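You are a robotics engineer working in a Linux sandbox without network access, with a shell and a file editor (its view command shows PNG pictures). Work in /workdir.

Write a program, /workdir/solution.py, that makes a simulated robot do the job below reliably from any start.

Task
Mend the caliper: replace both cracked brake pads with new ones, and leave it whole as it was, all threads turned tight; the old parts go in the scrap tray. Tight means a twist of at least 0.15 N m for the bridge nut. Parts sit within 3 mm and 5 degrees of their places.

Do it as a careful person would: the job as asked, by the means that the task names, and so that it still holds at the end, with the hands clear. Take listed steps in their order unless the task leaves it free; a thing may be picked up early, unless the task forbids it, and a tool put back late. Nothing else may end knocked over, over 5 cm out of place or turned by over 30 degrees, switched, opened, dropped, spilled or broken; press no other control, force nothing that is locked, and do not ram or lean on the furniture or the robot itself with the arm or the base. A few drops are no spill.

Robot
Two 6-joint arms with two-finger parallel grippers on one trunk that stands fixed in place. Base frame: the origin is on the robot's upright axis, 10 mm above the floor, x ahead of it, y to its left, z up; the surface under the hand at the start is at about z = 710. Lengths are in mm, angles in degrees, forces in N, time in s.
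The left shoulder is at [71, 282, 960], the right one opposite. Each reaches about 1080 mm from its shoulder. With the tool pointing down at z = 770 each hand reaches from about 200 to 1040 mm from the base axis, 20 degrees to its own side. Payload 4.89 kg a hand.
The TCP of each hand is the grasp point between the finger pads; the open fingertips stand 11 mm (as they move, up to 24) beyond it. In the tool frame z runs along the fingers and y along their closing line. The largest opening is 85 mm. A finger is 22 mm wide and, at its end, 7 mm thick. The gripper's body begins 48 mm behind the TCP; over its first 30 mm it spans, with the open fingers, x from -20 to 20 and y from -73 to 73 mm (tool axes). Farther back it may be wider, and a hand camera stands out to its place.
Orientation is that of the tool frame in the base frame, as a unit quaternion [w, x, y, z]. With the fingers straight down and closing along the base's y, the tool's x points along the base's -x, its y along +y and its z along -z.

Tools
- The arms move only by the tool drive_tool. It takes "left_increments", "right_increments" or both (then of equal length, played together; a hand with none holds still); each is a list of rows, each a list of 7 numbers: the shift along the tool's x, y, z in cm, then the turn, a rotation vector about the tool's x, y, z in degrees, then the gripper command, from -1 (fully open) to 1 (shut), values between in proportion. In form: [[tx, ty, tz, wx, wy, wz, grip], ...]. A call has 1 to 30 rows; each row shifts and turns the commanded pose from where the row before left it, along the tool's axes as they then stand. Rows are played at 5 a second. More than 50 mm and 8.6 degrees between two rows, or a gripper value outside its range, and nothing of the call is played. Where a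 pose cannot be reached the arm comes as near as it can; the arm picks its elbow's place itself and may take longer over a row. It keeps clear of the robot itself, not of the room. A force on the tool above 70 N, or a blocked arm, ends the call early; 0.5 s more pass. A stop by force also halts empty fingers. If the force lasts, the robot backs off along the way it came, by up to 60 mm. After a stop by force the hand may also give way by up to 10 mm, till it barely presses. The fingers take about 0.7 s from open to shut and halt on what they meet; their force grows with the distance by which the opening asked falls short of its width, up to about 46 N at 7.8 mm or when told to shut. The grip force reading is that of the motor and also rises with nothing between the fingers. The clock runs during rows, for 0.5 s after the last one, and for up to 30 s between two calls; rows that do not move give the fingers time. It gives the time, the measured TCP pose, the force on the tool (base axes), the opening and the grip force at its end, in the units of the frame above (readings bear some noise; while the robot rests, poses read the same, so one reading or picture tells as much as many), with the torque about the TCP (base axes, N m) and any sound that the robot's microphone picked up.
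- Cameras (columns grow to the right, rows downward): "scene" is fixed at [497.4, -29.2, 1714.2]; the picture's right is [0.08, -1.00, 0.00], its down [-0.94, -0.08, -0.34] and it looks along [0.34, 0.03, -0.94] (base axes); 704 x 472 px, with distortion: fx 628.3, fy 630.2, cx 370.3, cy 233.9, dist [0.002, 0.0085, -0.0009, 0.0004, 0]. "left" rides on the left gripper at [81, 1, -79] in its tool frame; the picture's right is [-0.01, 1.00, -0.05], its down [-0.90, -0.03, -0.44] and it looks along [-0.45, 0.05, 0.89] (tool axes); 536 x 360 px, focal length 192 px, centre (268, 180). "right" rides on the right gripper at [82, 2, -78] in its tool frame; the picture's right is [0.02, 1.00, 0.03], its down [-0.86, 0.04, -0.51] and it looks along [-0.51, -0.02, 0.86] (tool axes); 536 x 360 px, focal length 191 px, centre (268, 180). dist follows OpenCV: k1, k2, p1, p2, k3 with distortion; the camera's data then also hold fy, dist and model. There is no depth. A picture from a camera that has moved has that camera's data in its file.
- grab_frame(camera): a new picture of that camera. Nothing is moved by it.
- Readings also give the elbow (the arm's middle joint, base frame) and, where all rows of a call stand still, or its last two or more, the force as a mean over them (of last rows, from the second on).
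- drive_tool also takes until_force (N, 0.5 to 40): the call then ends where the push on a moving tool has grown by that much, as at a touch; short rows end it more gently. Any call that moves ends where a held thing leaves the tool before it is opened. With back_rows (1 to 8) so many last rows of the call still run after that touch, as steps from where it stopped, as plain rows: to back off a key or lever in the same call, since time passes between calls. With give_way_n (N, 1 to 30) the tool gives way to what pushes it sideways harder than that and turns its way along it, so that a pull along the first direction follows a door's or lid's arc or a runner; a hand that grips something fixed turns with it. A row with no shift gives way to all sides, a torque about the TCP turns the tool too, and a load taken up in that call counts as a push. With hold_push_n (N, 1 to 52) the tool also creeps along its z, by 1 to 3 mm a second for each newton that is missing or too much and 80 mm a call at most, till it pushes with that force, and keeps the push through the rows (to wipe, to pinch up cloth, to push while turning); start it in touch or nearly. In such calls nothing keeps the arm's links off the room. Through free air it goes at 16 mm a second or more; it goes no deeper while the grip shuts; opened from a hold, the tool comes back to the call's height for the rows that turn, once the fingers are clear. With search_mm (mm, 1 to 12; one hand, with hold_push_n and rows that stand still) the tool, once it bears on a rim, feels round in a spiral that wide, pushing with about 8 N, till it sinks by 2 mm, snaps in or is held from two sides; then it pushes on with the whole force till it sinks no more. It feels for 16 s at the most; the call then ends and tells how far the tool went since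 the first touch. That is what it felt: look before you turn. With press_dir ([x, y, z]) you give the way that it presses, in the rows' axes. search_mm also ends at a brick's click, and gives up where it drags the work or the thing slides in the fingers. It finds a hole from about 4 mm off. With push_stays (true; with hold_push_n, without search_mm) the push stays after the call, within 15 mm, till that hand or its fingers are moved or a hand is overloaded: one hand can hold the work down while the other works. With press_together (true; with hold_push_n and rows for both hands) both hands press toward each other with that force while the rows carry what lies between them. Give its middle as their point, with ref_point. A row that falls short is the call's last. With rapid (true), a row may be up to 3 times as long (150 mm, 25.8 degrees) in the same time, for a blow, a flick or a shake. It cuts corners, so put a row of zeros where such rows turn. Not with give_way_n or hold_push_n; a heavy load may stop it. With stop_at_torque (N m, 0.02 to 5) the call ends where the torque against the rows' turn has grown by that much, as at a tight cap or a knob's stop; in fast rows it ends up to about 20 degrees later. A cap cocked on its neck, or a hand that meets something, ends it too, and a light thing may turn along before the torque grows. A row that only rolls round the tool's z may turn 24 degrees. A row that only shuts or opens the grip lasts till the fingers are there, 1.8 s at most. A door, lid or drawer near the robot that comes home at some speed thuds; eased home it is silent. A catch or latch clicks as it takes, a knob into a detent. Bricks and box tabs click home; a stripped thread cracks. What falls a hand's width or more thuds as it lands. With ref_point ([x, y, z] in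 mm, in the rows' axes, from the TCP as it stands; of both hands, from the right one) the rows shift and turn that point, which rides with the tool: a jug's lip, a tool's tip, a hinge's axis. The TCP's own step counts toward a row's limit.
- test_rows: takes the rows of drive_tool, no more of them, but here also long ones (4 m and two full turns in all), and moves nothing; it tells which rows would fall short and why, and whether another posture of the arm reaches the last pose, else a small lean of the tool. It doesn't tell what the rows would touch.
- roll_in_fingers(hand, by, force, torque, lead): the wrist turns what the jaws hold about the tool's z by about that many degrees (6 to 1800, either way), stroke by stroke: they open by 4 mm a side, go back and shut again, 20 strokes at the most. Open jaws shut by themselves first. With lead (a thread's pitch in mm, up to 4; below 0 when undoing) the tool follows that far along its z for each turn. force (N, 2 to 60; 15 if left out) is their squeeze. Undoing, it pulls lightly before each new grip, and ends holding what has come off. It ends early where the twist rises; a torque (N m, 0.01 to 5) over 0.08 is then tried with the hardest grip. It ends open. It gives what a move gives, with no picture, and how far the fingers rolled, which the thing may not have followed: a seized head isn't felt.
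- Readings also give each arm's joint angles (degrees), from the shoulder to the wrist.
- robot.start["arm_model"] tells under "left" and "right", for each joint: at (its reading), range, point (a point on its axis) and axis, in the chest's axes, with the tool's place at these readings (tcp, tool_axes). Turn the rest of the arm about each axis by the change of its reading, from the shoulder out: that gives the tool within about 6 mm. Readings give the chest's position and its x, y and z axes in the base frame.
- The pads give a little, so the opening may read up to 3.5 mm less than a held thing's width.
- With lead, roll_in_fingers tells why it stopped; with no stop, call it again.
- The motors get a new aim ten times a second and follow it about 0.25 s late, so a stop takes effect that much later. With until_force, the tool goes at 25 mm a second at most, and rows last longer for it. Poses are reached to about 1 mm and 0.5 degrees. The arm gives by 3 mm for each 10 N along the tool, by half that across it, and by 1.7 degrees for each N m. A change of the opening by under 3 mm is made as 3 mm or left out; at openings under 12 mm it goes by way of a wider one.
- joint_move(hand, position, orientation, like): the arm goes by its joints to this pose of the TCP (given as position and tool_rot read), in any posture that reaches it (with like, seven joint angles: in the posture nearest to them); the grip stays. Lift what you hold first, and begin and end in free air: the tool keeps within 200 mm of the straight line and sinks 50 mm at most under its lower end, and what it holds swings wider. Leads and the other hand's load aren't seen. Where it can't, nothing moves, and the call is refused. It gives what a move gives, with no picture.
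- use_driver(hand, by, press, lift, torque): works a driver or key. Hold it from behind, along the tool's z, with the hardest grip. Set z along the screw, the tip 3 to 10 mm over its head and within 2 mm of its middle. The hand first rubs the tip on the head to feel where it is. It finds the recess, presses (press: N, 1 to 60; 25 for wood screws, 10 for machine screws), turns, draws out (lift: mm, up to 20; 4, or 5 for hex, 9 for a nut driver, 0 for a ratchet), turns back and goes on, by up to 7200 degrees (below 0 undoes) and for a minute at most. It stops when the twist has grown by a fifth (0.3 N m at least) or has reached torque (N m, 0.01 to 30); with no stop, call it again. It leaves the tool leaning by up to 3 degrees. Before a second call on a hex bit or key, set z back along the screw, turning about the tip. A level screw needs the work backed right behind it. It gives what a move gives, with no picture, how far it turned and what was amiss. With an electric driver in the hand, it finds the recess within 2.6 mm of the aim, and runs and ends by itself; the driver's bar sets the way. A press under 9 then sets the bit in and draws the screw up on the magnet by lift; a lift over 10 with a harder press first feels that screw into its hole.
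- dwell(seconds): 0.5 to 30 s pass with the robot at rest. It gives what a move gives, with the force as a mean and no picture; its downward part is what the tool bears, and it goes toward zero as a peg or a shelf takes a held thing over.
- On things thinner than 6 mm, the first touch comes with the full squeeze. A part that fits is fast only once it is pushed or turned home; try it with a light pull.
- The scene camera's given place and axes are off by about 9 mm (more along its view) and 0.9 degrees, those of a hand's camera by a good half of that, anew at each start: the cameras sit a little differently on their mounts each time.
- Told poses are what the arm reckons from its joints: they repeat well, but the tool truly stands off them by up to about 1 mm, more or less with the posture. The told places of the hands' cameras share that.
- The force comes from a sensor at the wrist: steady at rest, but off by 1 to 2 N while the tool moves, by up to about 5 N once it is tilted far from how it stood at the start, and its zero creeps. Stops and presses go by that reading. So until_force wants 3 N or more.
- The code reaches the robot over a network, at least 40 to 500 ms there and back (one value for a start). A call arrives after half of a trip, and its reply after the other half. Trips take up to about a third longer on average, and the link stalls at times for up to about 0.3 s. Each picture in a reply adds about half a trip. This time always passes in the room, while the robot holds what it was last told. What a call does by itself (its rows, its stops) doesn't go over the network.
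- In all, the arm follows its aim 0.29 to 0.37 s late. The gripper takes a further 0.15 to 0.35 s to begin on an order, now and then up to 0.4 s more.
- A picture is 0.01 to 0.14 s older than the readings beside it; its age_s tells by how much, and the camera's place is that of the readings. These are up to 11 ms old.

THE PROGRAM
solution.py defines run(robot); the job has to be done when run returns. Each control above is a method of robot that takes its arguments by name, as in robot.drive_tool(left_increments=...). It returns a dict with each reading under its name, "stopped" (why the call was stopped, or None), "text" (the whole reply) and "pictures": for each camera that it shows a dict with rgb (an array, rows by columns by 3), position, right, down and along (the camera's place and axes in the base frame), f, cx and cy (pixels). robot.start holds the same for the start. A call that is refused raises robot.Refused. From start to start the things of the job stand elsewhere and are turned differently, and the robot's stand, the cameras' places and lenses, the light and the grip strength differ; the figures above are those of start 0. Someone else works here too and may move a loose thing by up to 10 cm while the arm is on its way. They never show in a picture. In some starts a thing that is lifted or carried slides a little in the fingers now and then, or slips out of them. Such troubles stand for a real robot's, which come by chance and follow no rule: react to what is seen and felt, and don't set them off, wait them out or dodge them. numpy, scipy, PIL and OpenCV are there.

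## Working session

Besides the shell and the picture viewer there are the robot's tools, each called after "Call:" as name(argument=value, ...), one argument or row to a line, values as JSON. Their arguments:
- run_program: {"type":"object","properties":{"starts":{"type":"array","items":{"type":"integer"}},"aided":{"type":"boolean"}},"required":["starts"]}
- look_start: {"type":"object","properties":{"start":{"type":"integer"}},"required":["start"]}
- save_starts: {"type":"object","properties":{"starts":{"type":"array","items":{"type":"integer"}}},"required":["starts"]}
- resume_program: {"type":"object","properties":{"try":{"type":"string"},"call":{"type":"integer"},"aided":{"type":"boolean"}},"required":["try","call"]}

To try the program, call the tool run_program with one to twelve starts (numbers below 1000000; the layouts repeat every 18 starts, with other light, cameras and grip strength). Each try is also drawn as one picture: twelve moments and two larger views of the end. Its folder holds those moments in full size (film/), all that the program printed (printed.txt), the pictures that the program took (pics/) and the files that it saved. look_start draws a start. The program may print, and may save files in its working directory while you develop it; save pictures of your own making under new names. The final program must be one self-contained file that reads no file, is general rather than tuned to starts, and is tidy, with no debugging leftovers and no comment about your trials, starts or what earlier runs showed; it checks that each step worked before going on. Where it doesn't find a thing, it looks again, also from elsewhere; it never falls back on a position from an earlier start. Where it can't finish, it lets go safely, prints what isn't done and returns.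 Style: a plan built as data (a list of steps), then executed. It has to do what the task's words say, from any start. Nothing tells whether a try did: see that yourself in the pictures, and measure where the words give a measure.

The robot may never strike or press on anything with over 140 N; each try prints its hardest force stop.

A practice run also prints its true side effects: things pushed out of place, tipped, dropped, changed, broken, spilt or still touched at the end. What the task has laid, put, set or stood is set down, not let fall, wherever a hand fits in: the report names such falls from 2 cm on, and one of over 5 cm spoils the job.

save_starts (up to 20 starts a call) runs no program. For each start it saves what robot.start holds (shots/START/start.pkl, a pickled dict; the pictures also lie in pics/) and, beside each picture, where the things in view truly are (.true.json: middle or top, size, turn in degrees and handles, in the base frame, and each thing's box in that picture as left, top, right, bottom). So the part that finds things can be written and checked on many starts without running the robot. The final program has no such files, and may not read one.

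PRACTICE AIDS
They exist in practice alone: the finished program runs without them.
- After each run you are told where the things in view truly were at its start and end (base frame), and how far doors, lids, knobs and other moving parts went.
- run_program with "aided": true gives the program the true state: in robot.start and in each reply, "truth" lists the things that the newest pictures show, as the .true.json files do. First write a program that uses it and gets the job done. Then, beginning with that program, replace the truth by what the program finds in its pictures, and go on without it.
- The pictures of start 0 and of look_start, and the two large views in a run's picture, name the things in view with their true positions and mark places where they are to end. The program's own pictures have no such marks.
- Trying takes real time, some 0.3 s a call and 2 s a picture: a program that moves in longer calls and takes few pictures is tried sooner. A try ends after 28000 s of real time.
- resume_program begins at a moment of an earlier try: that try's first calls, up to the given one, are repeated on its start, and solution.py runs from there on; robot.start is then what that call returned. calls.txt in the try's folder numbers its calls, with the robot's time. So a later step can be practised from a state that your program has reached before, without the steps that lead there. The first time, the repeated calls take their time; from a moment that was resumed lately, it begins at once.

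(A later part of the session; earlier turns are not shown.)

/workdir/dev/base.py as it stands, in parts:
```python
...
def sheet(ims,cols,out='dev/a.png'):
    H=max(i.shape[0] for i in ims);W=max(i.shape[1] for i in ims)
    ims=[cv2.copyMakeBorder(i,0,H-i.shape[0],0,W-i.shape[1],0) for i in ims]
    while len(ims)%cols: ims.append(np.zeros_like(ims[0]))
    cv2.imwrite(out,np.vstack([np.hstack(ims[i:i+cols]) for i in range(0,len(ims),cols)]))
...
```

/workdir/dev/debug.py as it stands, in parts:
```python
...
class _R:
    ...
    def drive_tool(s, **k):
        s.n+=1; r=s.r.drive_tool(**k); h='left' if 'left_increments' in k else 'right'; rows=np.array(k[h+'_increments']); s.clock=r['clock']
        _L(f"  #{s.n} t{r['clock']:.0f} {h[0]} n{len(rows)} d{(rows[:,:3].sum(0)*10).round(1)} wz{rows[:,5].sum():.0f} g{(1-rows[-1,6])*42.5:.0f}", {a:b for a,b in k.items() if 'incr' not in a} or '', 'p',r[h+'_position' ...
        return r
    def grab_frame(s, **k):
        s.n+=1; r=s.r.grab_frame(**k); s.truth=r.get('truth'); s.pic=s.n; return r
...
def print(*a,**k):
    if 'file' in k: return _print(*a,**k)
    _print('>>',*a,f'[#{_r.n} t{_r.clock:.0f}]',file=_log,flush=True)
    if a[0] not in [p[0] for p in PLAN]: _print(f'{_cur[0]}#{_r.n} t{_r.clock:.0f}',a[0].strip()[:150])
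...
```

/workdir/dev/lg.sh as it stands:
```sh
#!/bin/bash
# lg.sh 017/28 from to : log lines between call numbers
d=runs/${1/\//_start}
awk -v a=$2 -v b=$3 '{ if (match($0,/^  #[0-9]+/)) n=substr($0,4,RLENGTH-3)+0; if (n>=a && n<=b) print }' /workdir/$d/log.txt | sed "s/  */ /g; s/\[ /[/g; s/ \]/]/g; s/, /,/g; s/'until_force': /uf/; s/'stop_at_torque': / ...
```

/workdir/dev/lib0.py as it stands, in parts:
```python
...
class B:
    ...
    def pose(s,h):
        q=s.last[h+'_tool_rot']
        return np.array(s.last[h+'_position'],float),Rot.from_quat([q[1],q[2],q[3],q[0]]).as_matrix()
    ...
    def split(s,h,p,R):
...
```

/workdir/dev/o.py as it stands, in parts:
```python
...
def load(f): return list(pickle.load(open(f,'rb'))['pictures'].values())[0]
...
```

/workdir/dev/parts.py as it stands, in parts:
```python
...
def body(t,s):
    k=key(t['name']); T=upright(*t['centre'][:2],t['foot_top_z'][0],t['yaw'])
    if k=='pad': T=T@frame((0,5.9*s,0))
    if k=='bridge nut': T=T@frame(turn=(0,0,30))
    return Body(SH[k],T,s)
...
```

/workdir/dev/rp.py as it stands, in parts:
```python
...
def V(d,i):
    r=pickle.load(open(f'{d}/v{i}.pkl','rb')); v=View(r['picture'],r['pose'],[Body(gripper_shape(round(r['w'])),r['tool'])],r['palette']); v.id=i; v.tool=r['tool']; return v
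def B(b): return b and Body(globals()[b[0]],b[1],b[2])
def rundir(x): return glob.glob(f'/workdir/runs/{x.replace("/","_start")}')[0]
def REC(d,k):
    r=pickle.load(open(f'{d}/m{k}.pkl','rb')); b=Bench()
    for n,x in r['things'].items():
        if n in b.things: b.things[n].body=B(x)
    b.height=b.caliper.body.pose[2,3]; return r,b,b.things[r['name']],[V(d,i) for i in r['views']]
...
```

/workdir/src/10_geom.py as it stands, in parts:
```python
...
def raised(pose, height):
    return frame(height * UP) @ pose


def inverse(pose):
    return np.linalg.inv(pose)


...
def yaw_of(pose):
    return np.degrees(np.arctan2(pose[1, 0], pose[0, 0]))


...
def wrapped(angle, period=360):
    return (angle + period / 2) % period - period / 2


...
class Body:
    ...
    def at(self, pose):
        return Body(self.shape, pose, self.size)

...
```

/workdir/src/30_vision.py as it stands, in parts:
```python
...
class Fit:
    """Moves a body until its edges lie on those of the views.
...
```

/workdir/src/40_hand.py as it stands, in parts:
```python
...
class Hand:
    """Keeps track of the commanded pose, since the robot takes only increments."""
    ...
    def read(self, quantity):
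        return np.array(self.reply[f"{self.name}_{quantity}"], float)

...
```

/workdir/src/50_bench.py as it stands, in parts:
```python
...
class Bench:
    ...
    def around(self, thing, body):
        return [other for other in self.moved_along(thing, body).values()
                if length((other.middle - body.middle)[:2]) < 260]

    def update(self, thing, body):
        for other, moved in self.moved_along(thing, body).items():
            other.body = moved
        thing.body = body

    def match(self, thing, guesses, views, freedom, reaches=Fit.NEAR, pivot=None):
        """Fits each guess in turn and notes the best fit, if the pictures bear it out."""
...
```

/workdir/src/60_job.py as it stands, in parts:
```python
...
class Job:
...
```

```bash
cd /workdir; dev/lg.sh 022/3 80 86 190; echo; dev/lg.sh 022/3 165 172 190; echo; dev/lg.sh 022/6 80 86 190; echo; dev/lg.sh 022/7 85 93 150; grep -h cling runs/022_*/log.txt
```

```text
 #80 t176 l n4 d[0 0 -2] g0 p [689.5,196.6,827.7] F [0.4,-0.1,0.1] Mz -0.01 w 12.4 70.7 
 #81 t177 l n5 d[0 0 -19] g0 {uf30} p [689.2,196.7,847.2] F [0.1,-0.2,0.2] Mz -0.02 w 12.4 70.6 
 #82 t181 l n29 d[-72.1 109.5 84] wz155 g0 p [597.9,281.4,868.3] F [0.2,-0.3,0.6] Mz 0.01 w 0.0 53.2 stopped in row 17 (left hand): the held thing left the tool; the commanded pose is now th
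>> the left arm was stopped: stopped in row 17 (left hand): the held thing left the tool; the commanded pose is now the measured one [#82 t181]
 #83 t183 l n3 g8 p [598.1,281.4,868.4] F [0.2,-0.5,0.7] Mz 0.0 w 8.1 0.0 
 #84 t184 l n3 g8 p [598.1,281.4,868.4] F [0.2,-0.5,0.7] Mz 0.01 w 8.1 0.1 
 #85 t188 l n13 d[-47.3 -26 -25.5] wz60 g20 p [654.4,274.0,893.5] F [0.0,-0.5,0.3] Mz -0.01 w 20.0 0.1 
 m9 left nut v[86] NO [0.21,0.19,0.27] err [-13.1 9.3 129.3] yaw -13.6 tilt 0.2/0 BAD
 m10 left nut v[86] NO [0.22,0.2,0.23] err [-13.1 9.3 129.3] yaw -13.6 tilt 0.2/0 BAD
 m11 left nut v[86] ok [0.98] [-0.9 0.8 0 0 0 -1.7] err [0 -0.7 1.8] yaw -0.5 tilt 0.0/0

 #165 t351 l n11 d[0 0 22] g24 {uf5} p [687.7,131.6,819.3] F [0.0,-0.3,0.6] Mz 0.01 w 24.0 0.0 
 #166 t353 l n3 g0 p [687.6,131.6,819.4] F [-0.1,-0.5,1.4] Mz 0.02 w 13.2 70.5 
 #167 t355 l n5 d[0 0 -17] g0 {uf30} p [687.4,131.6,836.1] F [0.5,0.6,-0.9] Mz -0.03 w 13.2 70.7 
 #168 t356 l n1 d[0 0 0.4] g0 p [687.5,131.6,836.4] F [0.5,0.8,-0.7] Mz -0.03 w 13.2 71.0 
 cling [0.95,0.48]
 #170 t357 l n4 d[0 0 -15] g0 {uf30} p [687.7,131.8,851.2] F [-0.1,0.0,-1.2] Mz -0.01 w 13.2 70.7 
 #171 t360 l n14 d[42.6 -131.9 76.3] g0 p [556.5,176.9,875.9] F [0.4,-0.3,1.4] Mz -0.01 w 0.0 54.0 stopped in row 9 (left hand): the held thing left the tool; the commanded pose is now the m
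>> the left arm was stopped: stopped in row 9 (left hand): the held thing left the tool; the commanded pose is now the measured one [#171 t360]
 #172 t361 l n3 g8 p [556.1,176.7,875.7] F [0.1,-0.3,1.5] Mz 0.01 w 8.1 0.1 heard: thud,thud

 #80 t178 l n4 d[0 0 -2] g0 p [650.0,258.7,838.4] F [0.0,0.5,0.3] Mz 0.01 w 12.6 58.8 
 #81 t180 l n5 d[0 0 -19] g0 {uf30} p [649.8,258.9,857.7] F [0.0,-0.3,0.5] Mz -0.01 w 12.6 58.1 
 #82 t185 l n30 d[125.6 -4.4 -3.1] wz201 g0 p [588.4,124.3,877.9] F [-0.3,1.3,-0.3] Mz 0.01 w 0.0 41.7 stopped in row 20 (left hand): the held thing left the tool; the commanded pose is now 
>> the left arm was stopped: stopped in row 20 (left hand): the held thing left the tool; the commanded pose is now the measured one [#82 t185]
 #83 t187 l n3 g8 p [588.3,124.2,877.9] F [-0.3,0.8,0.1] Mz 0.02 w 8.1 0.1 
 #84 t188 l n3 g8 p [588.3,124.2,877.9] F [-0.3,1.0,0.0] Mz 0.01 w 8.1 0.0 
 #85 t192 l n13 d[-50.6 -30.9 -38.3] wz60 g20 p [641.1,91.5,915.6] F [-0.5,-0.1,0.0] Mz 0.01 w 20.0 0.0 
 m9 left nut v[86] NO [0.11,0.1,0.1] err [-102.6 -10.6 49.9] yaw 7.7 tilt 0.4/0 BAD
 m10 left nut v[86] NO [0.17,0.18,0.15] err [-102.6 -10.6 49.9] yaw 7.7 tilt 0.4/0 BAD
 m11 left nut v[86] ok [0.86] [2.3 -0.2 0 0 0 3.3] err [-0.1 -0.5 1.6] yaw -18.8 tilt 0.0/0
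>> the left nut is out of reach [#86 t192]

 #85 t189 l n13 d[0 0 -1] wz-300 g0 p [831.9,212.3,839.5] F [0.3,-0.8,-0.1] Mz 0.02 w 12.5 95.6 
 #86 t190 l n4 d[0 0 -2] g0 p [831.8,212.1,841.4] F [-0.2,-0.6,-0.2] Mz 0.0 w 12.5 95.8 
 #87 t192 l n5 d[0 0 -19] g0 {uf30} p [832.0,212.2,860.6] F [0.5,-0.3,-0.2] Mz 0.0 w 12.5 95.4 
 #88 t199 l n29 d[57.6 104 89.7] wz157 g0 p [677.4,152.8,770.3] F [-0.2,0.1,0.4] Mz 0.01 w 12.5 95.8 
 m9 HELD left nut v[89] ok [0.84] [0.1 0.5 1.1 0.8 -0.5 -0] err [-1.5 -0.2 -1] yaw -0.3 tilt 1.0/0
 #90 t201 l n4 d[0.2 -0.8 8] g0 p [676.7,152.0,762.7] F [0.2,-0.6,0.4] Mz 0.01 w 12.5 95.7 
 #91 t203 l n10 d[-0.3 0 20] g0 {uf4} p [677.0,152.1,750.5] F [0.1,-0.6,1.0] Mz -0.01 w 12.5 96.0 stopped in row 9 (left hand): the force on the tool 
 #92 t204 l n2 g0 p [676.9,152.1,750.5] F [-0.1,-0.3,0.0] Mz 0.01 w 12.5 95.6 
 #93 t206 l n4 d[0.2 0 -15.2] g0 {uf30} p [676.7,152.1,765.4] F [-0.4,-0.5,-0.7] Mz 0.0 w 12.5 95.4 
>> the left nut does not go down into its place [#93 t206]
  cling [0.94, 0.47]
  cling [0.78, 0.36]
  cling [0.99, 0.3]
  cling [0.89, 0.33]
  cling [0.89, 0.48]
  cling [0.95, 0.35]
  cling [0.95, 0.48]
  cling [0.71, 0.79, 0.66, 0.94, 0.65, 0.78, 0.75, 0.83]
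>>   the spring clings to the bridge [#194 t451]
  cling [0.86, 0.83]
```

```bash
cd /workdir && dev/lg.sh 022/5 165 176 130; echo; dev/lg.sh 022/11 272 300 135 | grep -v 'caliper v'; echo; grep '  m' runs/022_start2/log.txt | head -6 | cut -c1-170
```

```text
 #166 t403 r n4 d[-0.7 -0.3 10.3] g24 p [814.2,-171.8,845.1] F [0.0,0.9,0.1] Mz 0.01 w 24.4 0.1 
 #167 t406 r n11 d[0 0 22] g24 {uf5} p [814.0,-172.0,822.2] F [0.2,0.6,0.0] Mz 0.01 w 24.4 0.0 
 #168 t409 r n3 g0 p [814.0,-171.9,822.2] F [-0.2,0.9,0.4] Mz 0.04 w 13.5 86.3 
 #169 t411 r n5 d[0 0 -17] g0 {uf30} p [814.2,-172.2,839.4] F [0.9,0.8,-2.1] Mz 0.0 w 13.5 85.9 
 #170 t412 r n1 d[0 0 0.4] g0 p [814.2,-172.2,839.3] F [0.6,0.9,-2.2] Mz -0.01 w 13.5 85.2 
 #172 t416 r n10 d[-0.1 0.1 19] g0 {uf4} p [814.2,-172.2,822.3] F [0.3,1.0,0.4] Mz 0.02 w 13.5 86.3 stopped in row 10 (right hand)
 #173 t417 r n2 g0 p [814.3,-172.2,822.3] F [0.2,0.8,0.3] Mz 0.03 w 13.5 85.4 
 #174 t418 r n1 d[0 0 -0.4] g0 p [814.2,-172.3,822.5] F [0.0,1.0,-1.5] Mz 0.01 w 13.5 85.0 
 #175 t420 r n3 g0 p [814.3,-172.3,822.5] F [0.0,0.7,-1.2] Mz 0.02 w 13.5 85.4 
 #176 t421 r n5 d[0.1 0 -17] g0 {uf30} p [814.3,-171.7,840.0] F [0.0,1.2,-2.2] Mz 0.0 w 13.5 85.7 

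 #273 t628 l n4 d[1.6 -0.2 10.1] g18 p [754.9,375.2,831.9] F [-0.1,-0.1,0.2] Mz 0.02 w 18.0 0.0 
 #274 t631 l n11 d[0.2 -0.1 22] g18 {uf5} p [754.6,375.2,809.9] F [-0.5,0.1,0.8] Mz 0.01 w 18.0 0.1 
 #275 t633 l n3 g0 p [754.6,375.2,810.0] F [-0.5,0.2,1.2] Mz 0.04 w 4.8 89.7 
 #276 t635 l n6 d[-0.2 0.1 -24] g0 {uf30} p [755.1,375.3,834.1] F [0.0,0.2,-1.6] Mz 0.0 w 4.8 90.2 
 #277 t636 l n1 d[0 0 0.5] g0 p [755.1,375.3,833.8] F [0.1,0.2,-1.7] Mz -0.01 w 4.8 90.0 
 #278 t642 l n28 d[122.6 -251.4 -53.8] wz-135 g0 p [776.7,18.6,888.1] F [-0.2,0.0,-1.5] Mz 0.01 w 4.8 90.1 
 m57 HELD near new pad v[279] ok [0.83] [0.5 0.1 0.4 -0.3 -0.4 -0.2] err [0.2 -1.7 2.1] yaw -0.6 tilt 0.4/0
 #280 t644 l n4 d[-0.5 -0.7 8.3] wz-1 g0 p [777.5,18.9,879.5] F [0.4,-0.1,-1.0] Mz 0.01 w 4.8 89.8 
 #281 t650 l n30 d[-0.4 -0.3 60] g0 {uf4} p [776.4,18.4,830.5] F [0.2,-0.5,-1.6] Mz 0.02 w 4.8 89.4 stopped in row 26 (left hand): the 
 #282 t652 l n2 g0 p [777.4,18.8,831.2] F [0.4,-1.1,-1.7] Mz 0.02 w 4.8 90.0 
 #283 t655 l n14 d[0.3 0.3 -52.5] g0 {uf30} p [777.3,19.3,883.8] F [0.1,0.3,-1.8] Mz 0.0 w 4.8 90.0 
 m59 HELD near new pad v[284] ok [0.81] [0 0 0.5 -0.1 0 0.1] err [0.2 -2 2.4] yaw 0.3 tilt 0.2/1
 #285 t657 l n3 d[0.1 -0.2 4.5] g0 p [777.0,19.5,879.5] F [-0.9,0.7,-1.2] Mz 0.01 w 4.8 89.6 
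 #286 t664 l n30 d[-0.3 -0.4 60] g0 {uf4} p [777.4,18.4,822.3] F [-0.1,0.2,-1.3] Mz 0.03 w 4.8 90.3 stopped in row 30 (left hand): the 
 #287 t666 l n2 g0 p [777.6,18.3,822.3] F [0.2,-0.1,-0.6] Mz 0.03 w 4.8 89.4 
 #288 t667 l n1 d[0.6 -0.5 -0] g0 p [777.6,18.3,822.2] F [0.3,-0.4,0.1] Mz 0.03 w 4.8 90.1 
 #289 t668 l n5 d[0 -0.1 8.9] g0 {uf4} p [777.6,18.3,822.2] F [0.2,-0.2,0.8] Mz 0.02 w 4.8 90.3 stopped in row 3 (left hand): the force
 #290 t669 l n2 g0 p [777.6,18.3,822.2] F [0.2,-0.1,1.0] Mz 0.03 w 4.8 90.1 
 #291 t670 l n1 d[0.6 -0.5 -0] g0 p [778.1,18.1,822.1] F [-0.4,0.0,-1.0] Mz 0.05 w 4.8 89.8 
 #292 t672 l n5 d[0 -0.1 8.8] g0 {uf4} p [778.0,18.0,821.9] F [-0.2,0.3,-1.4] Mz 0.02 w 4.8 89.2 stopped in row 3 (left hand): the forc
 #293 t673 l n2 g0 p [778.1,17.8,821.9] F [-0.5,0.2,-0.9] Mz 0.03 w 4.8 90.2 
 #294 t677 l n16 d[0.3 0.4 -61.5] g0 {uf30} p [778.3,18.2,882.3] F [-0.2,0.1,-0.6] Mz -0.01 w 4.8 89.9 
 m61 HELD near new pad v[295] ok [0.86] [-0.2 0 0.4 0 0.1 -0.1] err [0.6 -2 3.1] yaw -0.2 tilt 0.2/1
 #296 t679 l n3 d[0 0.8 3.2] g0 p [778.2,18.4,879.2] F [-0.2,0.4,-1.4] Mz 0.01 w 4.8 89.8 
 #297 t686 l n30 d[-0.2 -0.4 60] g0 {uf4} p [778.1,17.4,821.6] F [0.0,0.3,0.0] Mz 0.03 w 4.8 90.3 stopped in row 30 (left hand): the fo
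 #298 t687 l n2 g0 p [778.1,17.4,821.6] F [-0.4,0.3,0.5] Mz 0.04 w 4.8 89.9 
 #299 t688 l n1 d[0 0 -0.3] g0 p [778.0,17.4,821.8] F [0.0,0.4,-1.0] Mz 0.03 w 4.8 89.9 
 #300 t692 l n16 d[0.2 0.4 -61.3] g0 {uf30} p [777.5,17.8,882.8] F [-0.8,0.5,-2.1] Mz 0.02 w 4.8 89.7 
 m63 HELD near new pad v[301] ok [0.83] [-0.2 0 0.3 -0.1 0.2 0.1] err [0 -1.6 4.1] yaw -0.1 tilt 0.4/1 BAD

  m1 tray v[5, 7, 20, 22] ok [0.96] [-0.  -0.4 -0.1  0.   0.  -0.1] err [3.8 2.7 0.2] yaw 0.2 tilt 0.0/0 BAD 0.1s
  m2 rack v[5, 7, 20, 22] ok [0.74, 0.46] [-1.7 -5.7 -0.4  0.   0.  -0.2] err [1.1 3.3 1.3] yaw 0.5 tilt 0.0/0 0.2s
  m3 far new pad v[5, 7, 20, 22] NO [0.57, 0.39]  err [1.5 3.8 1.5] yaw 0.5 tilt 0.0/0 BAD 0.2s
  m4 far new pad v[5, 7, 20, 22] NO [0.34, 0.33, 0.02, 0.11, 0.33, 0.3, 0.5, 0.46]  err [1.5 3.8 1.5] yaw 0.5 tilt 0.0/0 BAD 0.5s
  m5 tray v[34, 36, 39, 41] ok [0.89, 0.36, 0.36, 0.22, 0.31] [ 0.  -0.3 -0.2  0.   0.   0. ] err [2.7 1.8 0.4] yaw 0.1 tilt 0.0/0 0.4s
  m6 rack v[34, 36, 39, 41] NO [0.56, 0.4, 0.07, 0.46]  unseen 0.4s
```

```bash
cd /workdir && grep -H '  cal' runs/022_*/log.txt | sed 's/runs.022_start//; s/.log.txt://; s/  */ /g; s/tilt.*//' | cut -c1-150; cat > dev/held.py <<'EOF'
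import re,glob,sys,numpy as np
np.set_printoptions(suppress=True,precision=2,linewidth=200)
S={}
for f in sorted(sum([glob.glob(f'/workdir/runs/{a}_*/log.txt') for a in sys.argv[1:]],[])):
    last=None
    for l in open(f):
        m=re.match(r'  m(\d+) HELD (.*?) v\[.*?\] (ok|NO) \[(.*?)\] (?:\[(.*?)\])? ?err \[(.*?)\] yaw (\S+) tilt (\S+)/(\S+)',l)
        if not m:
            if l.startswith('>>'): last=None
            continue
        e=np.array(m[6].split(),float); c=np.array((m[5] or '0 0 0 0 0 0').split(),float); sc=eval('['+m[4]+']')
        if m[2]!=last: S.setdefault(m[2].split(' ',1)[-1],[]).append(np.r_[sc[0],c,np.hypot(*e[:2]),e[2]])
        if m[2]!=last and (m[3]=='NO' or abs(c).max()>2 or np.linalg.norm(e)>3 or abs(float(m[8])-float(m[9]))>2): print(f.split('/')[3],re.sub(' +',' ',l)[:170].strip())
        last=m[2]
for k,v in S.items(): v=np.array(v); print(k,len(v),'min',v[:,0].min(),'mean',v.mean(0),'sd',v.std(0))
EOF
python dev/held.py 022 017
```

```text
0 cal right [0.94, 0.93, 0.93, 0.86] [ 6.11 -0.08 4.5 0.23 -0.26 0.71] 0.9426519744064386 err [-0. 1. -3.8] yaw -0.6 
0 cal left [0.95, 0.94, 0.94, 0.91] [ 4.38 0.42 1.92 -0.14 -0.16 -0.34] 0.9223284672612581 err [0.5 0.4 1.6] yaw 0.6 
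11 cal right [0.9, 0.95, 0.95, 0.97] [ 0.5 -2.31 -1.07 0.41 -0.46 0.02] 0.9379528400439844 err [ 0.1 0.7 -0.1] yaw -0.1 
11 cal left [0.95, 0.95, 0.95, 0.96] [-4.49 -0.16 5.74 -0.34 -0.08 0.18] 0.9322366543917258 err [0.3 0.1 0.4] yaw -0.1 
13 cal right [0.95, 0.94, 0.94, 0.98] [ 1.53 -0.02 3.03 0.14 0.47 -0.28] 1.001928515064388 err [-0.1 0.5 0.5] yaw 0.4 
13 cal left [0.96, 0.95, 0.95, 0.98] [ 3.32 -2.29 -9.61 -0.25 -0.37 -0.32] 1.0060006707365856 err [-0. -0.1 -0.6] yaw 0.4 
15 cal right [0.87, 0.91, 0.91, 0.95] [ 0.8 0.32 1.5 0.08 -0.01 0.21] 0.9245339820977224 err [-0.6 0.2 0.8] yaw -0.6 
15 cal left [0.96, 0.95, 0.95, 0.93] [ 3.82 -5.67 5.11 0.33 -0.14 -0.31] 0.9234267588043993 err [-0.5 0.1 0.3] yaw 0.1 
16 cal right [0.93, 0.95, 0.95, 0.95] [-2.52 5. -3.23 0.09 -0.26 0.32] 0.9415431997116739 err [-0.4 -0.4 -0.3] yaw -0.7 
16 cal left [0.93, 0.95, 0.95, 0.96] [ 5.25 -1.15 -4.2 -0.41 0.28 -0.19] 0.9372610078307523 err [-0.4 -0.2 0.9] yaw -0.3 
2 cal right [0.97, 0.94, 0.94, 0.9] [-0.94 7.34 -3.44 -0.1 -0.22 0.22] 0.9547221846767247 err [0.1 1.2 1.4] yaw 0.6 
2 cal left [0.94, 0.94, 0.94, 0.99] [ -1.41 -1.36 -11.37 0.3 0.2 -0.94] 0.955210697676982 err [1.5 1.4 1.6] yaw 0.5 
2 cal right [0.97, 0.96, 0.96, 0.97] [-0.85 7.64 -3.54 -0.09 -0.39 0.48] 0.9587684271799448 err [-0. 1. 0.7] yaw 0.3 
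2 cal left [0.96, 0.94, 0.94, 0.99] [ -1.41 -1.76 -11.41 0.21 0.27 -1.13] 0.9571431806697822 err [1.5 1.7 1.2] yaw 0.7 
2 cal right [0.97, 0.95, 0.96, 0.96] [-0.81 7.19 -3.77 -0.12 -0.43 0.62] 0.9680330375467906 err [-0.1 1.1 -1.2] yaw 0.2 
2 cal left [0.96, 0.94, 0.94, 0.97] [ -1.41 -1.81 -11.4 0.19 0.33 -1.24] 0.9558251198316604 err [1.5 1.5 1.6] yaw 0.9 
3 cal right [0.96, 0.94, 0.94, 0.96] [ 1.47 -3.35 -14.01 -0.32 0.31 0.8 ] 0.9385183311766128 err [0.2 0. 0.2] yaw -0.3 
3 cal left [0.94, 0.95, 0.96, 0.98] [-3.29 0.52 -3.21 0.59 -0.22 -0.07] 0.9383517740580503 err [ 0.3 -0.6 0.6] yaw 0.2 
4 cal right [0.93, 0.94, 0.95, 0.97] [-4.21 -2.72 9.63 -0.15 -0.13 0.23] 0.9389482291469414 err [-0.4 0.3 -0.3] yaw 0.1 
4 cal left [] [0. 0. 0. 0. 0. 0.] 0.9389482291469414 err [-0.4 0.3 -0.3] yaw 0.1 
5 cal right [0.96, 0.94, 0.95, 0.94] [ 5.34 1.2 -2.59 -0.28 0.58 0.7 ] 0.9637786165923891 err [ 0.1 0.3 -0.4] yaw 0.1 
5 cal left [0.86, 0.92, 0.92, 0.96] [ 2.98 0.93 5.75 0.16 0.39 -0.18] 0.9547620565994415 err [0.2 0.2 1.5] yaw 0.6 
6 cal right [0.93, 0.94, 0.95, 0.92] [ -6.23 -5.73 -10. 0.03 -0.14 0.03] 0.9516739777479595 err [-0.6 -0.5 0.9] yaw -0.7 
6 cal left [0.93, 0.96, 0.96, 0.94] [-3.12 -3.35 10.84 0.5 0.24 -0.1 ] 0.9522905122918335 err [-0.3 -0.5 1.1] yaw -0.2 
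7 cal right [0.9, 0.95, 0.94, 0.97] [-1.27 4.42 1.93 -0.22 -0.39 0.44] 0.9655381887280448 err [-0. 0.1 0.6] yaw -0.4 
7 cal left [0.96, 0.89, 0.9, 0.97] [-4.73 -6.37 -3.88 0.27 -0.34 -0.19] 0.9762952806337448 err [-0.2 -0.5 -3.5] yaw -0.1 
8 cal right [0.93, 0.95, 0.95, 0.98] [ 6.75 1.2 17.51 0.27 0.54 -0.07] 0.9837831394622606 err [-0. -0.1 0.9] yaw 0.6 
8 cal left [] [0. 0. 0. 0. 0. 0.] 0.9837831394622606 err [-0. -0.1 0.9] yaw 0.6 
017_start0 m9 HELD left nut v[83] NO [0.18] err [0.6 0.4 3.5] yaw 0.0 tilt 0.2/0 0.0s
017_start0 m16 HELD right nut v[142] NO [0.34] err [-0.9 -0.6 3.9] yaw -0.4 tilt 0.2/0 BAD 0.0s
022_start0 m57 HELD near new pad v[272] ok [0.89] [ 1.1 0.4 -1. 0.2 -0.8 0.4] err [-0.1 0.3 3.4] yaw 0.1 tilt 1.0/0 0.0s
022_start0 m75 HELD bridge v[316] ok [0.81] [ 0.4 -0.3 -3.3 0.2 -0.3 0.4] err [ 0.1 -0.1 -0.1] yaw 0.8 tilt 0.5/0 0.0s
022_start11 m73 HELD near new pad v[354] ok [0.84] [-0.1 0.2 0.1 0.2 0.1 0.1] err [ 0.3 -1.8 3.5] yaw -0.0 tilt 0.2/1 0.0s
022_start11 m89 HELD near new pad v[427] ok [0.83] [ 0. 0. 0.1 0.1 -0. -0.1] err [ 0.6 -2.5 3.6] yaw -0.2 tilt 0.4/1 BAD 0.0s
022_start11 m105 HELD near new pad v[497] ok [0.83] [-0.1 -0. 0. -0. 0. 0. ] err [ 0.3 -2.2 4. ] yaw -0.2 tilt 0.2/1 BAD 0.0s
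022_start11 m121 HELD near new pad v[544] ok [0.78] [ 0.8 -0. -0.4 0.1 -0.7 -0.1] err [-1.4 -0.6 3.4] yaw 0.1 tilt 0.5/1 0.0s
022_start15 m49 HELD far new pad v[246] ok [0.85] [ 0.7 -0.1 -0.1 -0.1 -0.6 0. ] err [0.4 2.5 1.8] yaw 0.3 tilt 0.7/1 0.0s
022_start2 m61 HELD far new pad v[342] ok [0.9] [-1.1 -0.2 -0.5 0.1 0.9 0.6] err [ 2.7 1.6 -0.6] yaw 0.7 tilt 1.2/1 0.0s
nut 38 min 0.18 mean [ 0.91  0.01  0.04 -0.26  0.28 -0.17 -0.    0.88  0.41] sd [0.17 0.1  0.15 0.57 0.22 0.15 0.04 0.45 0.99]
bridge 16 min 0.81 mean [ 0.89 -0.01 -0.03 -0.43  0.06  0.16  0.03  0.67 -0.24] sd [0.05 0.39 0.15 0.9  0.1  0.34 0.26 0.35 0.6 ]
spring 14 min 0.81 mean [ 0.91 -0.03  0.14 -0.92  0.02 -0.04  0.04  0.61  0.49] sd [0.04 0.27 0.19 0.57 0.16 0.28 0.28 0.36 0.43]
old pad 15 min 0.77 mean [ 0.89 -0.47 -0.06 -0.86 -0.07  0.33 -0.21  0.97 -0.15] sd [0.06 0.63 0.36 0.42 0.38 0.52 0.22 0.4  0.67]
new pad 18 min 0.78 mean [ 0.86  0.21  0.09 -0.39  0.03 -0.18  0.05  1.36  1.17] sd [0.04 0.75 0.2  0.48 0.16 0.61 0.37 0.87 1.7 ]
```

```bash
cd /workdir && cat > dev/t2.py <<'EOF'
exec(open('dev/rp.py').read())
R={0:[],1:[]}
for d in sorted(glob.glob('runs/022_*')):
    if not glob.glob(d+'/m1.pkl'): continue
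    ids=sorted(int(f.split('/v')[-1][:-4]) for f in glob.glob(d+'/v*.pkl'))[:14]
    r,b,th,vs=REC(d,1); t=[t for t in r['truth'] if t['name']=='brake caliper' and 'centre' in t][0]; o=[]
    for part in (ids[:7],ids[7:]):
        for mode in (0,1):
            views=[V(d,i) for i in (part if mode else part[2:])]; body=b.caliper.body
            for it in range(2):
                f=Fit(body,views,(9,9,9,0,0,3,.03),b.around(b.caliper,body),Fit.NEAR,(4,4,4,1,1,1))
                cam=inverse(views[0].tool)@views[0].pose; dz=(cam@f.mount)[2,3]-cam[2,3]
                M=inverse(cam)@raised(cam@f.mount,-dz); body=f.body.at(raised(f.body.pose,dz))
                for v in views: v.pose=v.pose@M
            e=np.r_[body.middle-t['centre'],wrapped(yaw_of(body.pose)-t['yaw']),100*(body.size[0]*230/max(t['size'])-1),f.score]; R[mode].append(e); o.append(e.round(1)[2:5])
    print(d[9:],*o)
for m in R: print(np.mean(R[m],0),np.std(R[m],0))
EOF
python dev/t2.py
```

```text
start0 [-2.7 -0.8  0.8] [-0.7 -0.  -0.1] [ 1.5  0.5 -0.8] [ 0.6 -0.1 -0.3]
start11 [-0.5 -0.1  0.1] [ 0.   0.3 -0.2] [ 0.2 -0.1 -0.6] [-0.5  0.3 -0.3]
start13 [ 0.3  0.4 -0.1] [ 0.4  0.4 -0.2] [-0.7  0.4  0.2] [ 0.2  0.4 -0.2]
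start15 [ 0.7 -0.5 -0.6] [ 0.  -0.3 -0.2] [ 0.2  0.1 -0.7] [-0.5 -0.2 -0.3]
start16 [-0.9 -0.7  0.1] [-0.3 -0.2 -0.2] [ 1.  -0.3 -0.7] [ 0.7 -0.1 -0.5]
start2 [ 0.2  0.6 -0.6] [ 0.1 -0.1 -0.5] [ 1.5  0.5 -1. ] [ 0.3  0.  -0.4]
start3 [-1.6 -0.2 -0.2] [-1.   0.2 -0.5] [ 0.5  0.2 -1. ] [-0.1  0.1 -0.7]
start5 [-1.   0.   0.1] [ 0.6  0.4 -0.6] [ 1.4  0.6 -1. ] [ 0.4  0.4 -0.5]
start6 [ 0.7 -0.7 -0.8] [-0.3 -0.3 -0.4] [ 1.1 -0.2 -0.9] [ 0.7 -0.3 -0.7]
start7 [ 0.4 -0.4 -0.3] [-0.4  0.1  0.1] [-3.2 -0.2  0.5] [-2.5 -0.   0.2]
[ 0.01  0.17 -0.04 -0.04 -0.38  0.94] [0.45 0.56 1.28 0.44 0.52 0.01]
[ 0.03  0.15 -0.12  0.05 -0.33  0.93] [0.46 0.54 0.71 0.26 0.22 0.01]
```

```bash
cd /workdir && cat > solution.py <<'EOF'
import numpy as np, pickle
def run(robot):
    def look(tag):
        r=robot.grab_frame(camera='right')
        print(tag,[(t['centre'][2],t['tilt']) for t in r['truth'] if 'centre' in t and ('spring' in t['name'] or t['name']=='caliper bridge')])
    def go(rows,**k):
        r=robot.drive_tool(right_increments=rows,**k); print(r['clock'],r['right_ft_force'],end=' ')
    go([[0,0,-.4,0,0,0,1]]*4,until_force=30); look('up')
    go([[0,0,.8,0,0,0,1],[0,0,-.8,0,0,0,1]]*4); look('shake')
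    go([[0,0,.4,0,0,0,1]]*3)
    go([[0,0,0,4,0,0,1]]*2,ref_point=[0,0,39]); look('tilt')
    go([[0,0,.1,0,0,0,1]]*8,until_force=8); look('pressed')
    go([[0,0,-.2,0,0,0,1]]*2); go([[0,0,0,-4,0,0,1]]*2,ref_point=[0,0,39])
    go([[0,0,-.4,0,0,0,1]]*3,until_force=30); look('up')
    for i in range(5): robot.dwell(seconds=20); look('wait')
EOF
```

```text
(no output)
```

Call:
resume_program(
  try="022_start5",
  call=168,
  aided=true,
)

```text
start 5: the program ran to its end; ended at 532 s after 23 calls; force stops 0; side effects: caliper bridge is still touched; picture: runs/023_start5/film.png
truly, at the start (base frame, mm): new brake pad middle [762.0, 94.0, 757.0], turned -122.0 degrees; new brake pad middle [820.0, 186.0, 757.0], turned -122.0 degrees; pad spring middle [814.0, -173.0, 788.0], turned -97.0 degrees; caliper bridge middle [814.0, -173.0, 798.0], turned -97.0 degrees; bridge nut middle [822.0, -108.0, 801.0], turned -97.0 degrees; bridge nut middle [807.0, -238.0, 801.0], turned -97.0 degrees; cracked brake pad middle [834.0, -175.0, 768.0], turned -97.0 degrees; cracked brake pad middle [795.0, -170.0, 768.0], turned 83.0 degrees; scrap tray top [700.0, -485.0, 719.0], turned -86.0 degrees; pad rack middle [791.0, 140.0, 727.0], turned -122.0 degrees; scrap tray middle [700.0, -485.0, 732.0], turned -86.0 degrees; brake caliper middle [814.0, -173.0, 762.0], turned -97.0 degrees
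truly, at the end (base frame, mm): new brake pad middle [762.0, 94.0, 757.0], turned -122.0 degrees; new brake pad middle [820.0, 186.0, 757.0], turned -122.0 degrees; pad spring middle [814.0, -173.0, 788.0], turned -97.0 degrees; caliper bridge middle [814.0, -173.0, 815.0], turned -97.0 degrees; bridge nut middle [652.0, -231.0, 720.0], turned -37.0 degrees; bridge nut middle [676.0, -64.0, 720.0], turned -37.0 degrees; cracked brake pad middle [834.0, -175.0, 768.0], turned -97.0 degrees; cracked brake pad middle [795.0, -170.0, 768.0], turned 83.0 degrees; scrap tray top [700.0, -485.0, 719.0], turned -86.0 degrees; brake caliper middle [814.0, -173.0, 762.0], turned -97.0 degrees; socket wrench middle [957.0, -215.0, 777.0], turned -67.0 degrees; wrench stand middle [957.0, -215.0, 727.0], turned -67.0 degrees; leaflet middle [1089.0, -330.0, 844.0], turned -100.0 degrees; pad rack middle [791.0, 140.0, 727.0], turned -122.0 degrees; scrap tray middle [700.0, -485.0, 732.0], turned -86.0 degrees
410.5 [0.4, 0.9, -2.4] up [(804.0, 0), (814.0, 0)]
413.6 [-0.1, 0.4, -1.6] shake [(805.0, 0), (814.0, 0)]
415.6 [-0.1, 0.6, -0.7] 416.9 [4.4, 0.0, -3.0] tilt [(792.0, 8), (801.0, 8)]
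420.1 [0.9, 0.2, 1.0] pressed [(790.0, 8), (799.0, 8)]
421.9 [4.1, 1.3, -4.2] 423.2 [0.0, 0.4, -2.2] 424.8 [0.1, 0.4, -2.8] up [(805.0, 0), (814.0, 0)]
wait [(804.0, 8), (814.0, 0)]
wait [(788.0, 0), (815.0, 0)]
wait [(788.0, 0), (815.0, 0)]
wait [(788.0, 0), (815.0, 0)]
wait [(788.0, 0), (815.0, 0)]
```

```bash
cd /workdir
cat > solution.py <<'EOF'
import numpy as np, pickle
def run(robot):
    def look(tag):
        r=robot.grab_frame(camera='right')
        print(tag,[(t['centre'][2],t['tilt']) for t in r['truth'] if 'centre' in t and ('spring' in t['name'] or t['name']=='caliper bridge')])
    def go(rows,**k):
        r=robot.drive_tool(right_increments=rows,**k); return r['clock'],r['right_ft_force'],r['right_moment']
    go([[0,0,-.25,0,0,0,1]]*2,until_force=30)
    look(go([[0,0,0,4,0,0,1]]*2,ref_point=[0,0,33]))
    for i in range(5): look(go([[0,0,.2,0,0,0,1]]))
    go([[0,0,-.5,0,0,0,1]]*2); go([[0,0,0,-4,0,0,1]]*2,ref_point=[0,0,33])
    look(go([[0,0,-.4,0,0,0,1]]*3,until_force=30))
    for i in range(8): look(robot.dwell(seconds=4)['clock'])
EOF
```

```text
(no output)
```

Call:
resume_program(
  try="022_start5",
  call=168,
  aided=true,
)

```text
start 5: the program ran to its end; ended at 468 s after 33 calls; force stops 0; side effects: caliper bridge is still touched; picture: runs/024_start5/film.png
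truly, at the start (base frame, mm): new brake pad middle [762.0, 94.0, 757.0], turned -122.0 degrees; new brake pad middle [820.0, 186.0, 757.0], turned -122.0 degrees; pad spring middle [814.0, -173.0, 788.0], turned -97.0 degrees; caliper bridge middle [814.0, -173.0, 798.0], turned -97.0 degrees; bridge nut middle [822.0, -108.0, 801.0], turned -97.0 degrees; bridge nut middle [807.0, -238.0, 801.0], turned -97.0 degrees; cracked brake pad middle [834.0, -175.0, 768.0], turned -97.0 degrees; cracked brake pad middle [795.0, -170.0, 768.0], turned 83.0 degrees; scrap tray top [700.0, -485.0, 719.0], turned -86.0 degrees; pad rack middle [791.0, 140.0, 727.0], turned -122.0 degrees; scrap tray middle [700.0, -485.0, 732.0], turned -86.0 degrees; brake caliper middle [814.0, -173.0, 762.0], turned -97.0 degrees
truly, at the end (base frame, mm): new brake pad middle [762.0, 94.0, 757.0], turned -122.0 degrees; new brake pad middle [820.0, 186.0, 757.0], turned -122.0 degrees; pad spring middle [814.0, -173.0, 788.0], turned -96.0 degrees; caliper bridge middle [814.0, -173.0, 815.0], turned -97.0 degrees; bridge nut middle [652.0, -231.0, 720.0], turned -37.0 degrees; bridge nut middle [676.0, -64.0, 720.0], turned -37.0 degrees; cracked brake pad middle [834.0, -175.0, 768.0], turned -97.0 degrees; cracked brake pad middle [795.0, -170.0, 768.0], turned 83.0 degrees; scrap tray top [700.0, -485.0, 719.0], turned -86.0 degrees; brake caliper middle [814.0, -173.0, 762.0], turned -97.0 degrees; socket wrench middle [957.0, -215.0, 777.0], turned -67.0 degrees; wrench stand middle [957.0, -215.0, 727.0], turned -67.0 degrees; leaflet middle [1089.0, -330.0, 844.0], turned -100.0 degrees; pad rack middle [791.0, 140.0, 727.0], turned -122.0 degrees; scrap tray middle [700.0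, -485.0, 732.0], turned -86.0 degrees
(411.4, [1.5, 0.6, -2.3], [0.04, 0.09, 0.12]) [(793.0, 7), (802.0, 8)]
(413.2, [0.5, 0.3, 1.5], [-0.09, 0.16, 0.02]) [(793.0, 8), (802.0, 8)]
(414.8, [-0.1, 1.9, 1.0], [-0.11, 0.14, 0.01]) [(790.0, 8), (799.0, 8)]
(416.4, [-2.5, 0.0, 4.6], [-0.24, 0.18, 0.01]) [(790.0, 8), (799.0, 8)]
(418.0, [-3.5, -0.8, 8.5], [-0.18, 0.28, 0.02]) [(790.0, 8), (799.0, 8)]
(419.7, [-4.5, -0.7, 12.1], [-0.25, 0.31, 0.0]) [(790.0, 8), (799.0, 8)]
(424.3, [0.0, 0.9, -1.9], [-0.13, 0.0, 0.0]) [(806.0, 0), (815.0, 0)]
429.8 [(806.0, 0), (815.0, 0)]
435.1 [(806.0, 0), (815.0, 0)]
440.4 [(806.0, 0), (815.0, 0)]
445.7 [(804.0, 10), (815.0, 0)]
451.0 [(804.0, 11), (815.0, 0)]
456.4 [(788.0, 0), (815.0, 0)]
461.7 [(788.0, 0), (815.0, 0)]
467.2 [(788.0, 0), (815.0, 0)]
```

```bash
cd /workdir && cat > solution.py <<'EOF'
import numpy as np, pickle
def run(robot):
    def look(tag):
        r=robot.grab_frame(camera='right')
        print(tag,[(t['centre'][2],t['tilt']) for t in r['truth'] if 'centre' in t and 'spring' in t['name']])
    def go(rows,**k):
        r=robot.drive_tool(right_increments=rows,**k); return r['clock'],r['right_ft_force']
    look(go([[0,0,-.4,0,0,0,1]]*4,until_force=30))
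    for x,y in ((1,0),(-1,0),(0,1),(0,-1)):
        a=go([[0,0,.8,0,0,0,1],[.22*x,.22*y,0,0,0,0,1],[0,0,-.4,0,0,0,1],[0,0,-.4,0,0,0,1]]); go([[-.22*x,-.22*y,0,0,0,0,1]]); look(a)
    for i in range(6): look(robot.dwell(seconds=4)['clock'])
EOF
```

```text
(no output)
```

Call:
resume_program(
  try="022_start5",
  call=168,
  aided=true,
)

```text
start 5: the program ran to its end; ended at 457 s after 26 calls; force stops 0; side effects: caliper bridge is still touched; picture: runs/025_start5/film.png
truly, at the start (base frame, mm): new brake pad middle [762.0, 94.0, 757.0], turned -122.0 degrees; new brake pad middle [820.0, 186.0, 757.0], turned -122.0 degrees; pad spring middle [814.0, -173.0, 788.0], turned -97.0 degrees; caliper bridge middle [814.0, -173.0, 798.0], turned -97.0 degrees; bridge nut middle [822.0, -108.0, 801.0], turned -97.0 degrees; bridge nut middle [807.0, -238.0, 801.0], turned -97.0 degrees; cracked brake pad middle [834.0, -175.0, 768.0], turned -97.0 degrees; cracked brake pad middle [795.0, -170.0, 768.0], turned 83.0 degrees; scrap tray top [700.0, -485.0, 719.0], turned -86.0 degrees; pad rack middle [791.0, 140.0, 727.0], turned -122.0 degrees; scrap tray middle [700.0, -485.0, 732.0], turned -86.0 degrees; brake caliper middle [814.0, -173.0, 762.0], turned -97.0 degrees
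truly, at the end (base frame, mm): new brake pad middle [762.0, 94.0, 757.0], turned -122.0 degrees; new brake pad middle [820.0, 186.0, 757.0], turned -122.0 degrees; pad spring middle [815.0, -173.0, 788.0], turned -97.0 degrees; caliper bridge middle [814.0, -173.0, 814.0], turned -97.0 degrees; bridge nut middle [652.0, -231.0, 720.0], turned -37.0 degrees; bridge nut middle [676.0, -64.0, 720.0], turned -37.0 degrees; cracked brake pad middle [834.0, -175.0, 768.0], turned -97.0 degrees; cracked brake pad middle [795.0, -170.0, 768.0], turned 83.0 degrees; scrap tray top [700.0, -485.0, 719.0], turned -86.0 degrees; brake caliper middle [814.0, -173.0, 762.0], turned -97.0 degrees; socket wrench middle [957.0, -215.0, 777.0], turned -67.0 degrees; wrench stand middle [957.0, -215.0, 727.0], turned -67.0 degrees; leaflet middle [1089.0, -330.0, 844.0], turned -100.0 degrees; pad rack middle [791.0, 140.0, 727.0], turned -122.0 degrees; scrap tray middle [700.0, -485.0, 732.0], turned -86.0 degrees
(410.5, [0.4, 0.9, -2.4]) [(804.0, 0)]
(412.8, [0.3, 3.9, -2.5]) [(805.0, 0)]
(416.3, [0.1, -2.1, -3.4]) [(805.0, 0)]
(419.7, [3.8, -0.2, -3.3]) [(805.0, 0)]
(423.1, [-3.3, 0.2, -2.4]) [(788.0, 0)]
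429.6 [(788.0, 0)]
435.0 [(788.0, 0)]
440.4 [(788.0, 0)]
445.7 [(788.0, 0)]
451.0 [(788.0, 0)]
456.3 [(788.0, 0)]
```

```bash
cd /workdir
cat > dev/sc.py <<'EOF'
import re,glob,sys,numpy as np
np.set_printoptions(suppress=True,precision=2,linewidth=200)
S={}
for f in sorted(sum([glob.glob(f'/workdir/runs/{a}_*/log.txt') for a in sys.argv[1:]],[])):
    for l in open(f):
        m=re.match(r'  m(\d+) (.*?) v\[.*?\] (ok|NO) \[(.*?)\]',l)
        if m and m[4]: S.setdefault((re.sub('(left|right|near|far) ','',m[2]),m[3]+(' BAD' if 'BAD' in l else '')),[]).append((max(eval('['+m[4]+']')),f.split('/')[3].replace('_start','/')+':m'+m[1]))
for k,v in sorted(S.items()): v.sort(); print(*k,len(v),np.percentile([a for a,b in v],[0,5,50,100]),v[0][1] if k[1]=='ok' else v[-1][1])
EOF
python dev/sc.py 022; cat > dev/st.py <<'EOF'
exec(open('/workdir/dev/rp.py').read())
def JOB(x,i):
    S=pickle.load(open(f'{rundir(x)}/state{i}.pkl','rb')); job=Job.__new__(Job); job.hands=[Hand.__new__(Hand) for _ in (0,1)]; job.bench=Bench(); job.held=None
    for h,d in zip(job.hands,S['hands']): h.__dict__.update(d)
    job.hand=job.hands[S['hand']]; job.__dict__.update(S['job']); job.bench.__dict__.update(S['bench'])
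    for n,(b,sup) in S['things'].items(): t=job.bench.things[n]; t.body=B(b); t.support=sup and job.bench.things[sup]
    return job
def chartim(b):
    im=cv2.cvtColor(np.clip(b.room*2+(b.room>0)*60,0,255).astype(np.uint8),cv2.COLOR_GRAY2BGR)
    for P,c in [(t.body.wire,(0,160,0)) for t in b.things.values()]+[(b.clutter,(0,0,255))]:
        ij=((P-b.grid[0,0])[:,:2]/4).round().astype(int); im[ij[:,0],ij[:,1]]=c
    return im[::-1,::-1].copy()
EOF
python - <<'EOF'
exec(open('/workdir/dev/st.py').read())
sheet([chartim(JOB(f'022/{s}',1).bench) for s in (6,0,2,3,5,11,15,16)],4)
EOF
```

```text
HELD bridge ok 12 [0.81 0.81 0.89 0.96] 022/0:m75
HELD new pad ok 20 [0.78 0.8  0.86 0.93] 022/11:m121
HELD new pad ok BAD 27 [0.79 0.8  0.84 0.9 ] 022/11:m75
HELD nut ok 33 [0.77 0.78 0.98 0.99] 022/7:m11
HELD old pad ok 12 [0.77 0.79 0.91 0.98] 022/0:m33
HELD spring ok 11 [0.86 0.88 0.92 0.96] 022/11:m27
bridge NO BAD 38 [0.   0.   0.08 0.55] 022/3:m66
bridge ok 54 [0.79 0.83 0.93 0.99] 022/11:m19
caliper ok 177 [0.81 0.86 0.93 0.99] 022/16:m92
new pad NO 2 [0.47 0.47 0.48 0.49] 022/2:m9
new pad NO BAD 2 [0.5  0.5  0.53 0.57] 022/2:m3
new pad ok 66 [0.66 0.72 0.92 0.99] 022/0:m4
new pad ok BAD 1 [0.64 0.64 0.64 0.64] 022/2:m15
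nut NO BAD 4 [0.11 0.12 0.21 0.27] 022/3:m9
nut ok 150 [0.8  0.87 0.95 0.99] 022/7:m6
old pad ok 48 [0.72 0.83 0.93 0.99] 022/2:m50
rack NO 2 [0.56 0.56 0.58 0.6 ] 022/2:m12
rack ok 23 [0.66 0.73 0.98 0.99] 022/2:m8
rack ok BAD 1 [0.95 0.95 0.95 0.95] 022/11:m2
spring NO BAD 33 [0.12 0.2  0.45 0.52] 022/5:m30
spring ok 44 [0.9  0.91 0.97 1.  ] 022/11:m28
spring ok BAD 16 [0.66 0.67 0.68 0.7 ] 022/5:m85
tray ok 37 [0.77 0.82 0.95 1.  ] 022/13:m34
tray ok BAD 1 [0.96 0.96 0.96 0.96] 022/2:m1
```

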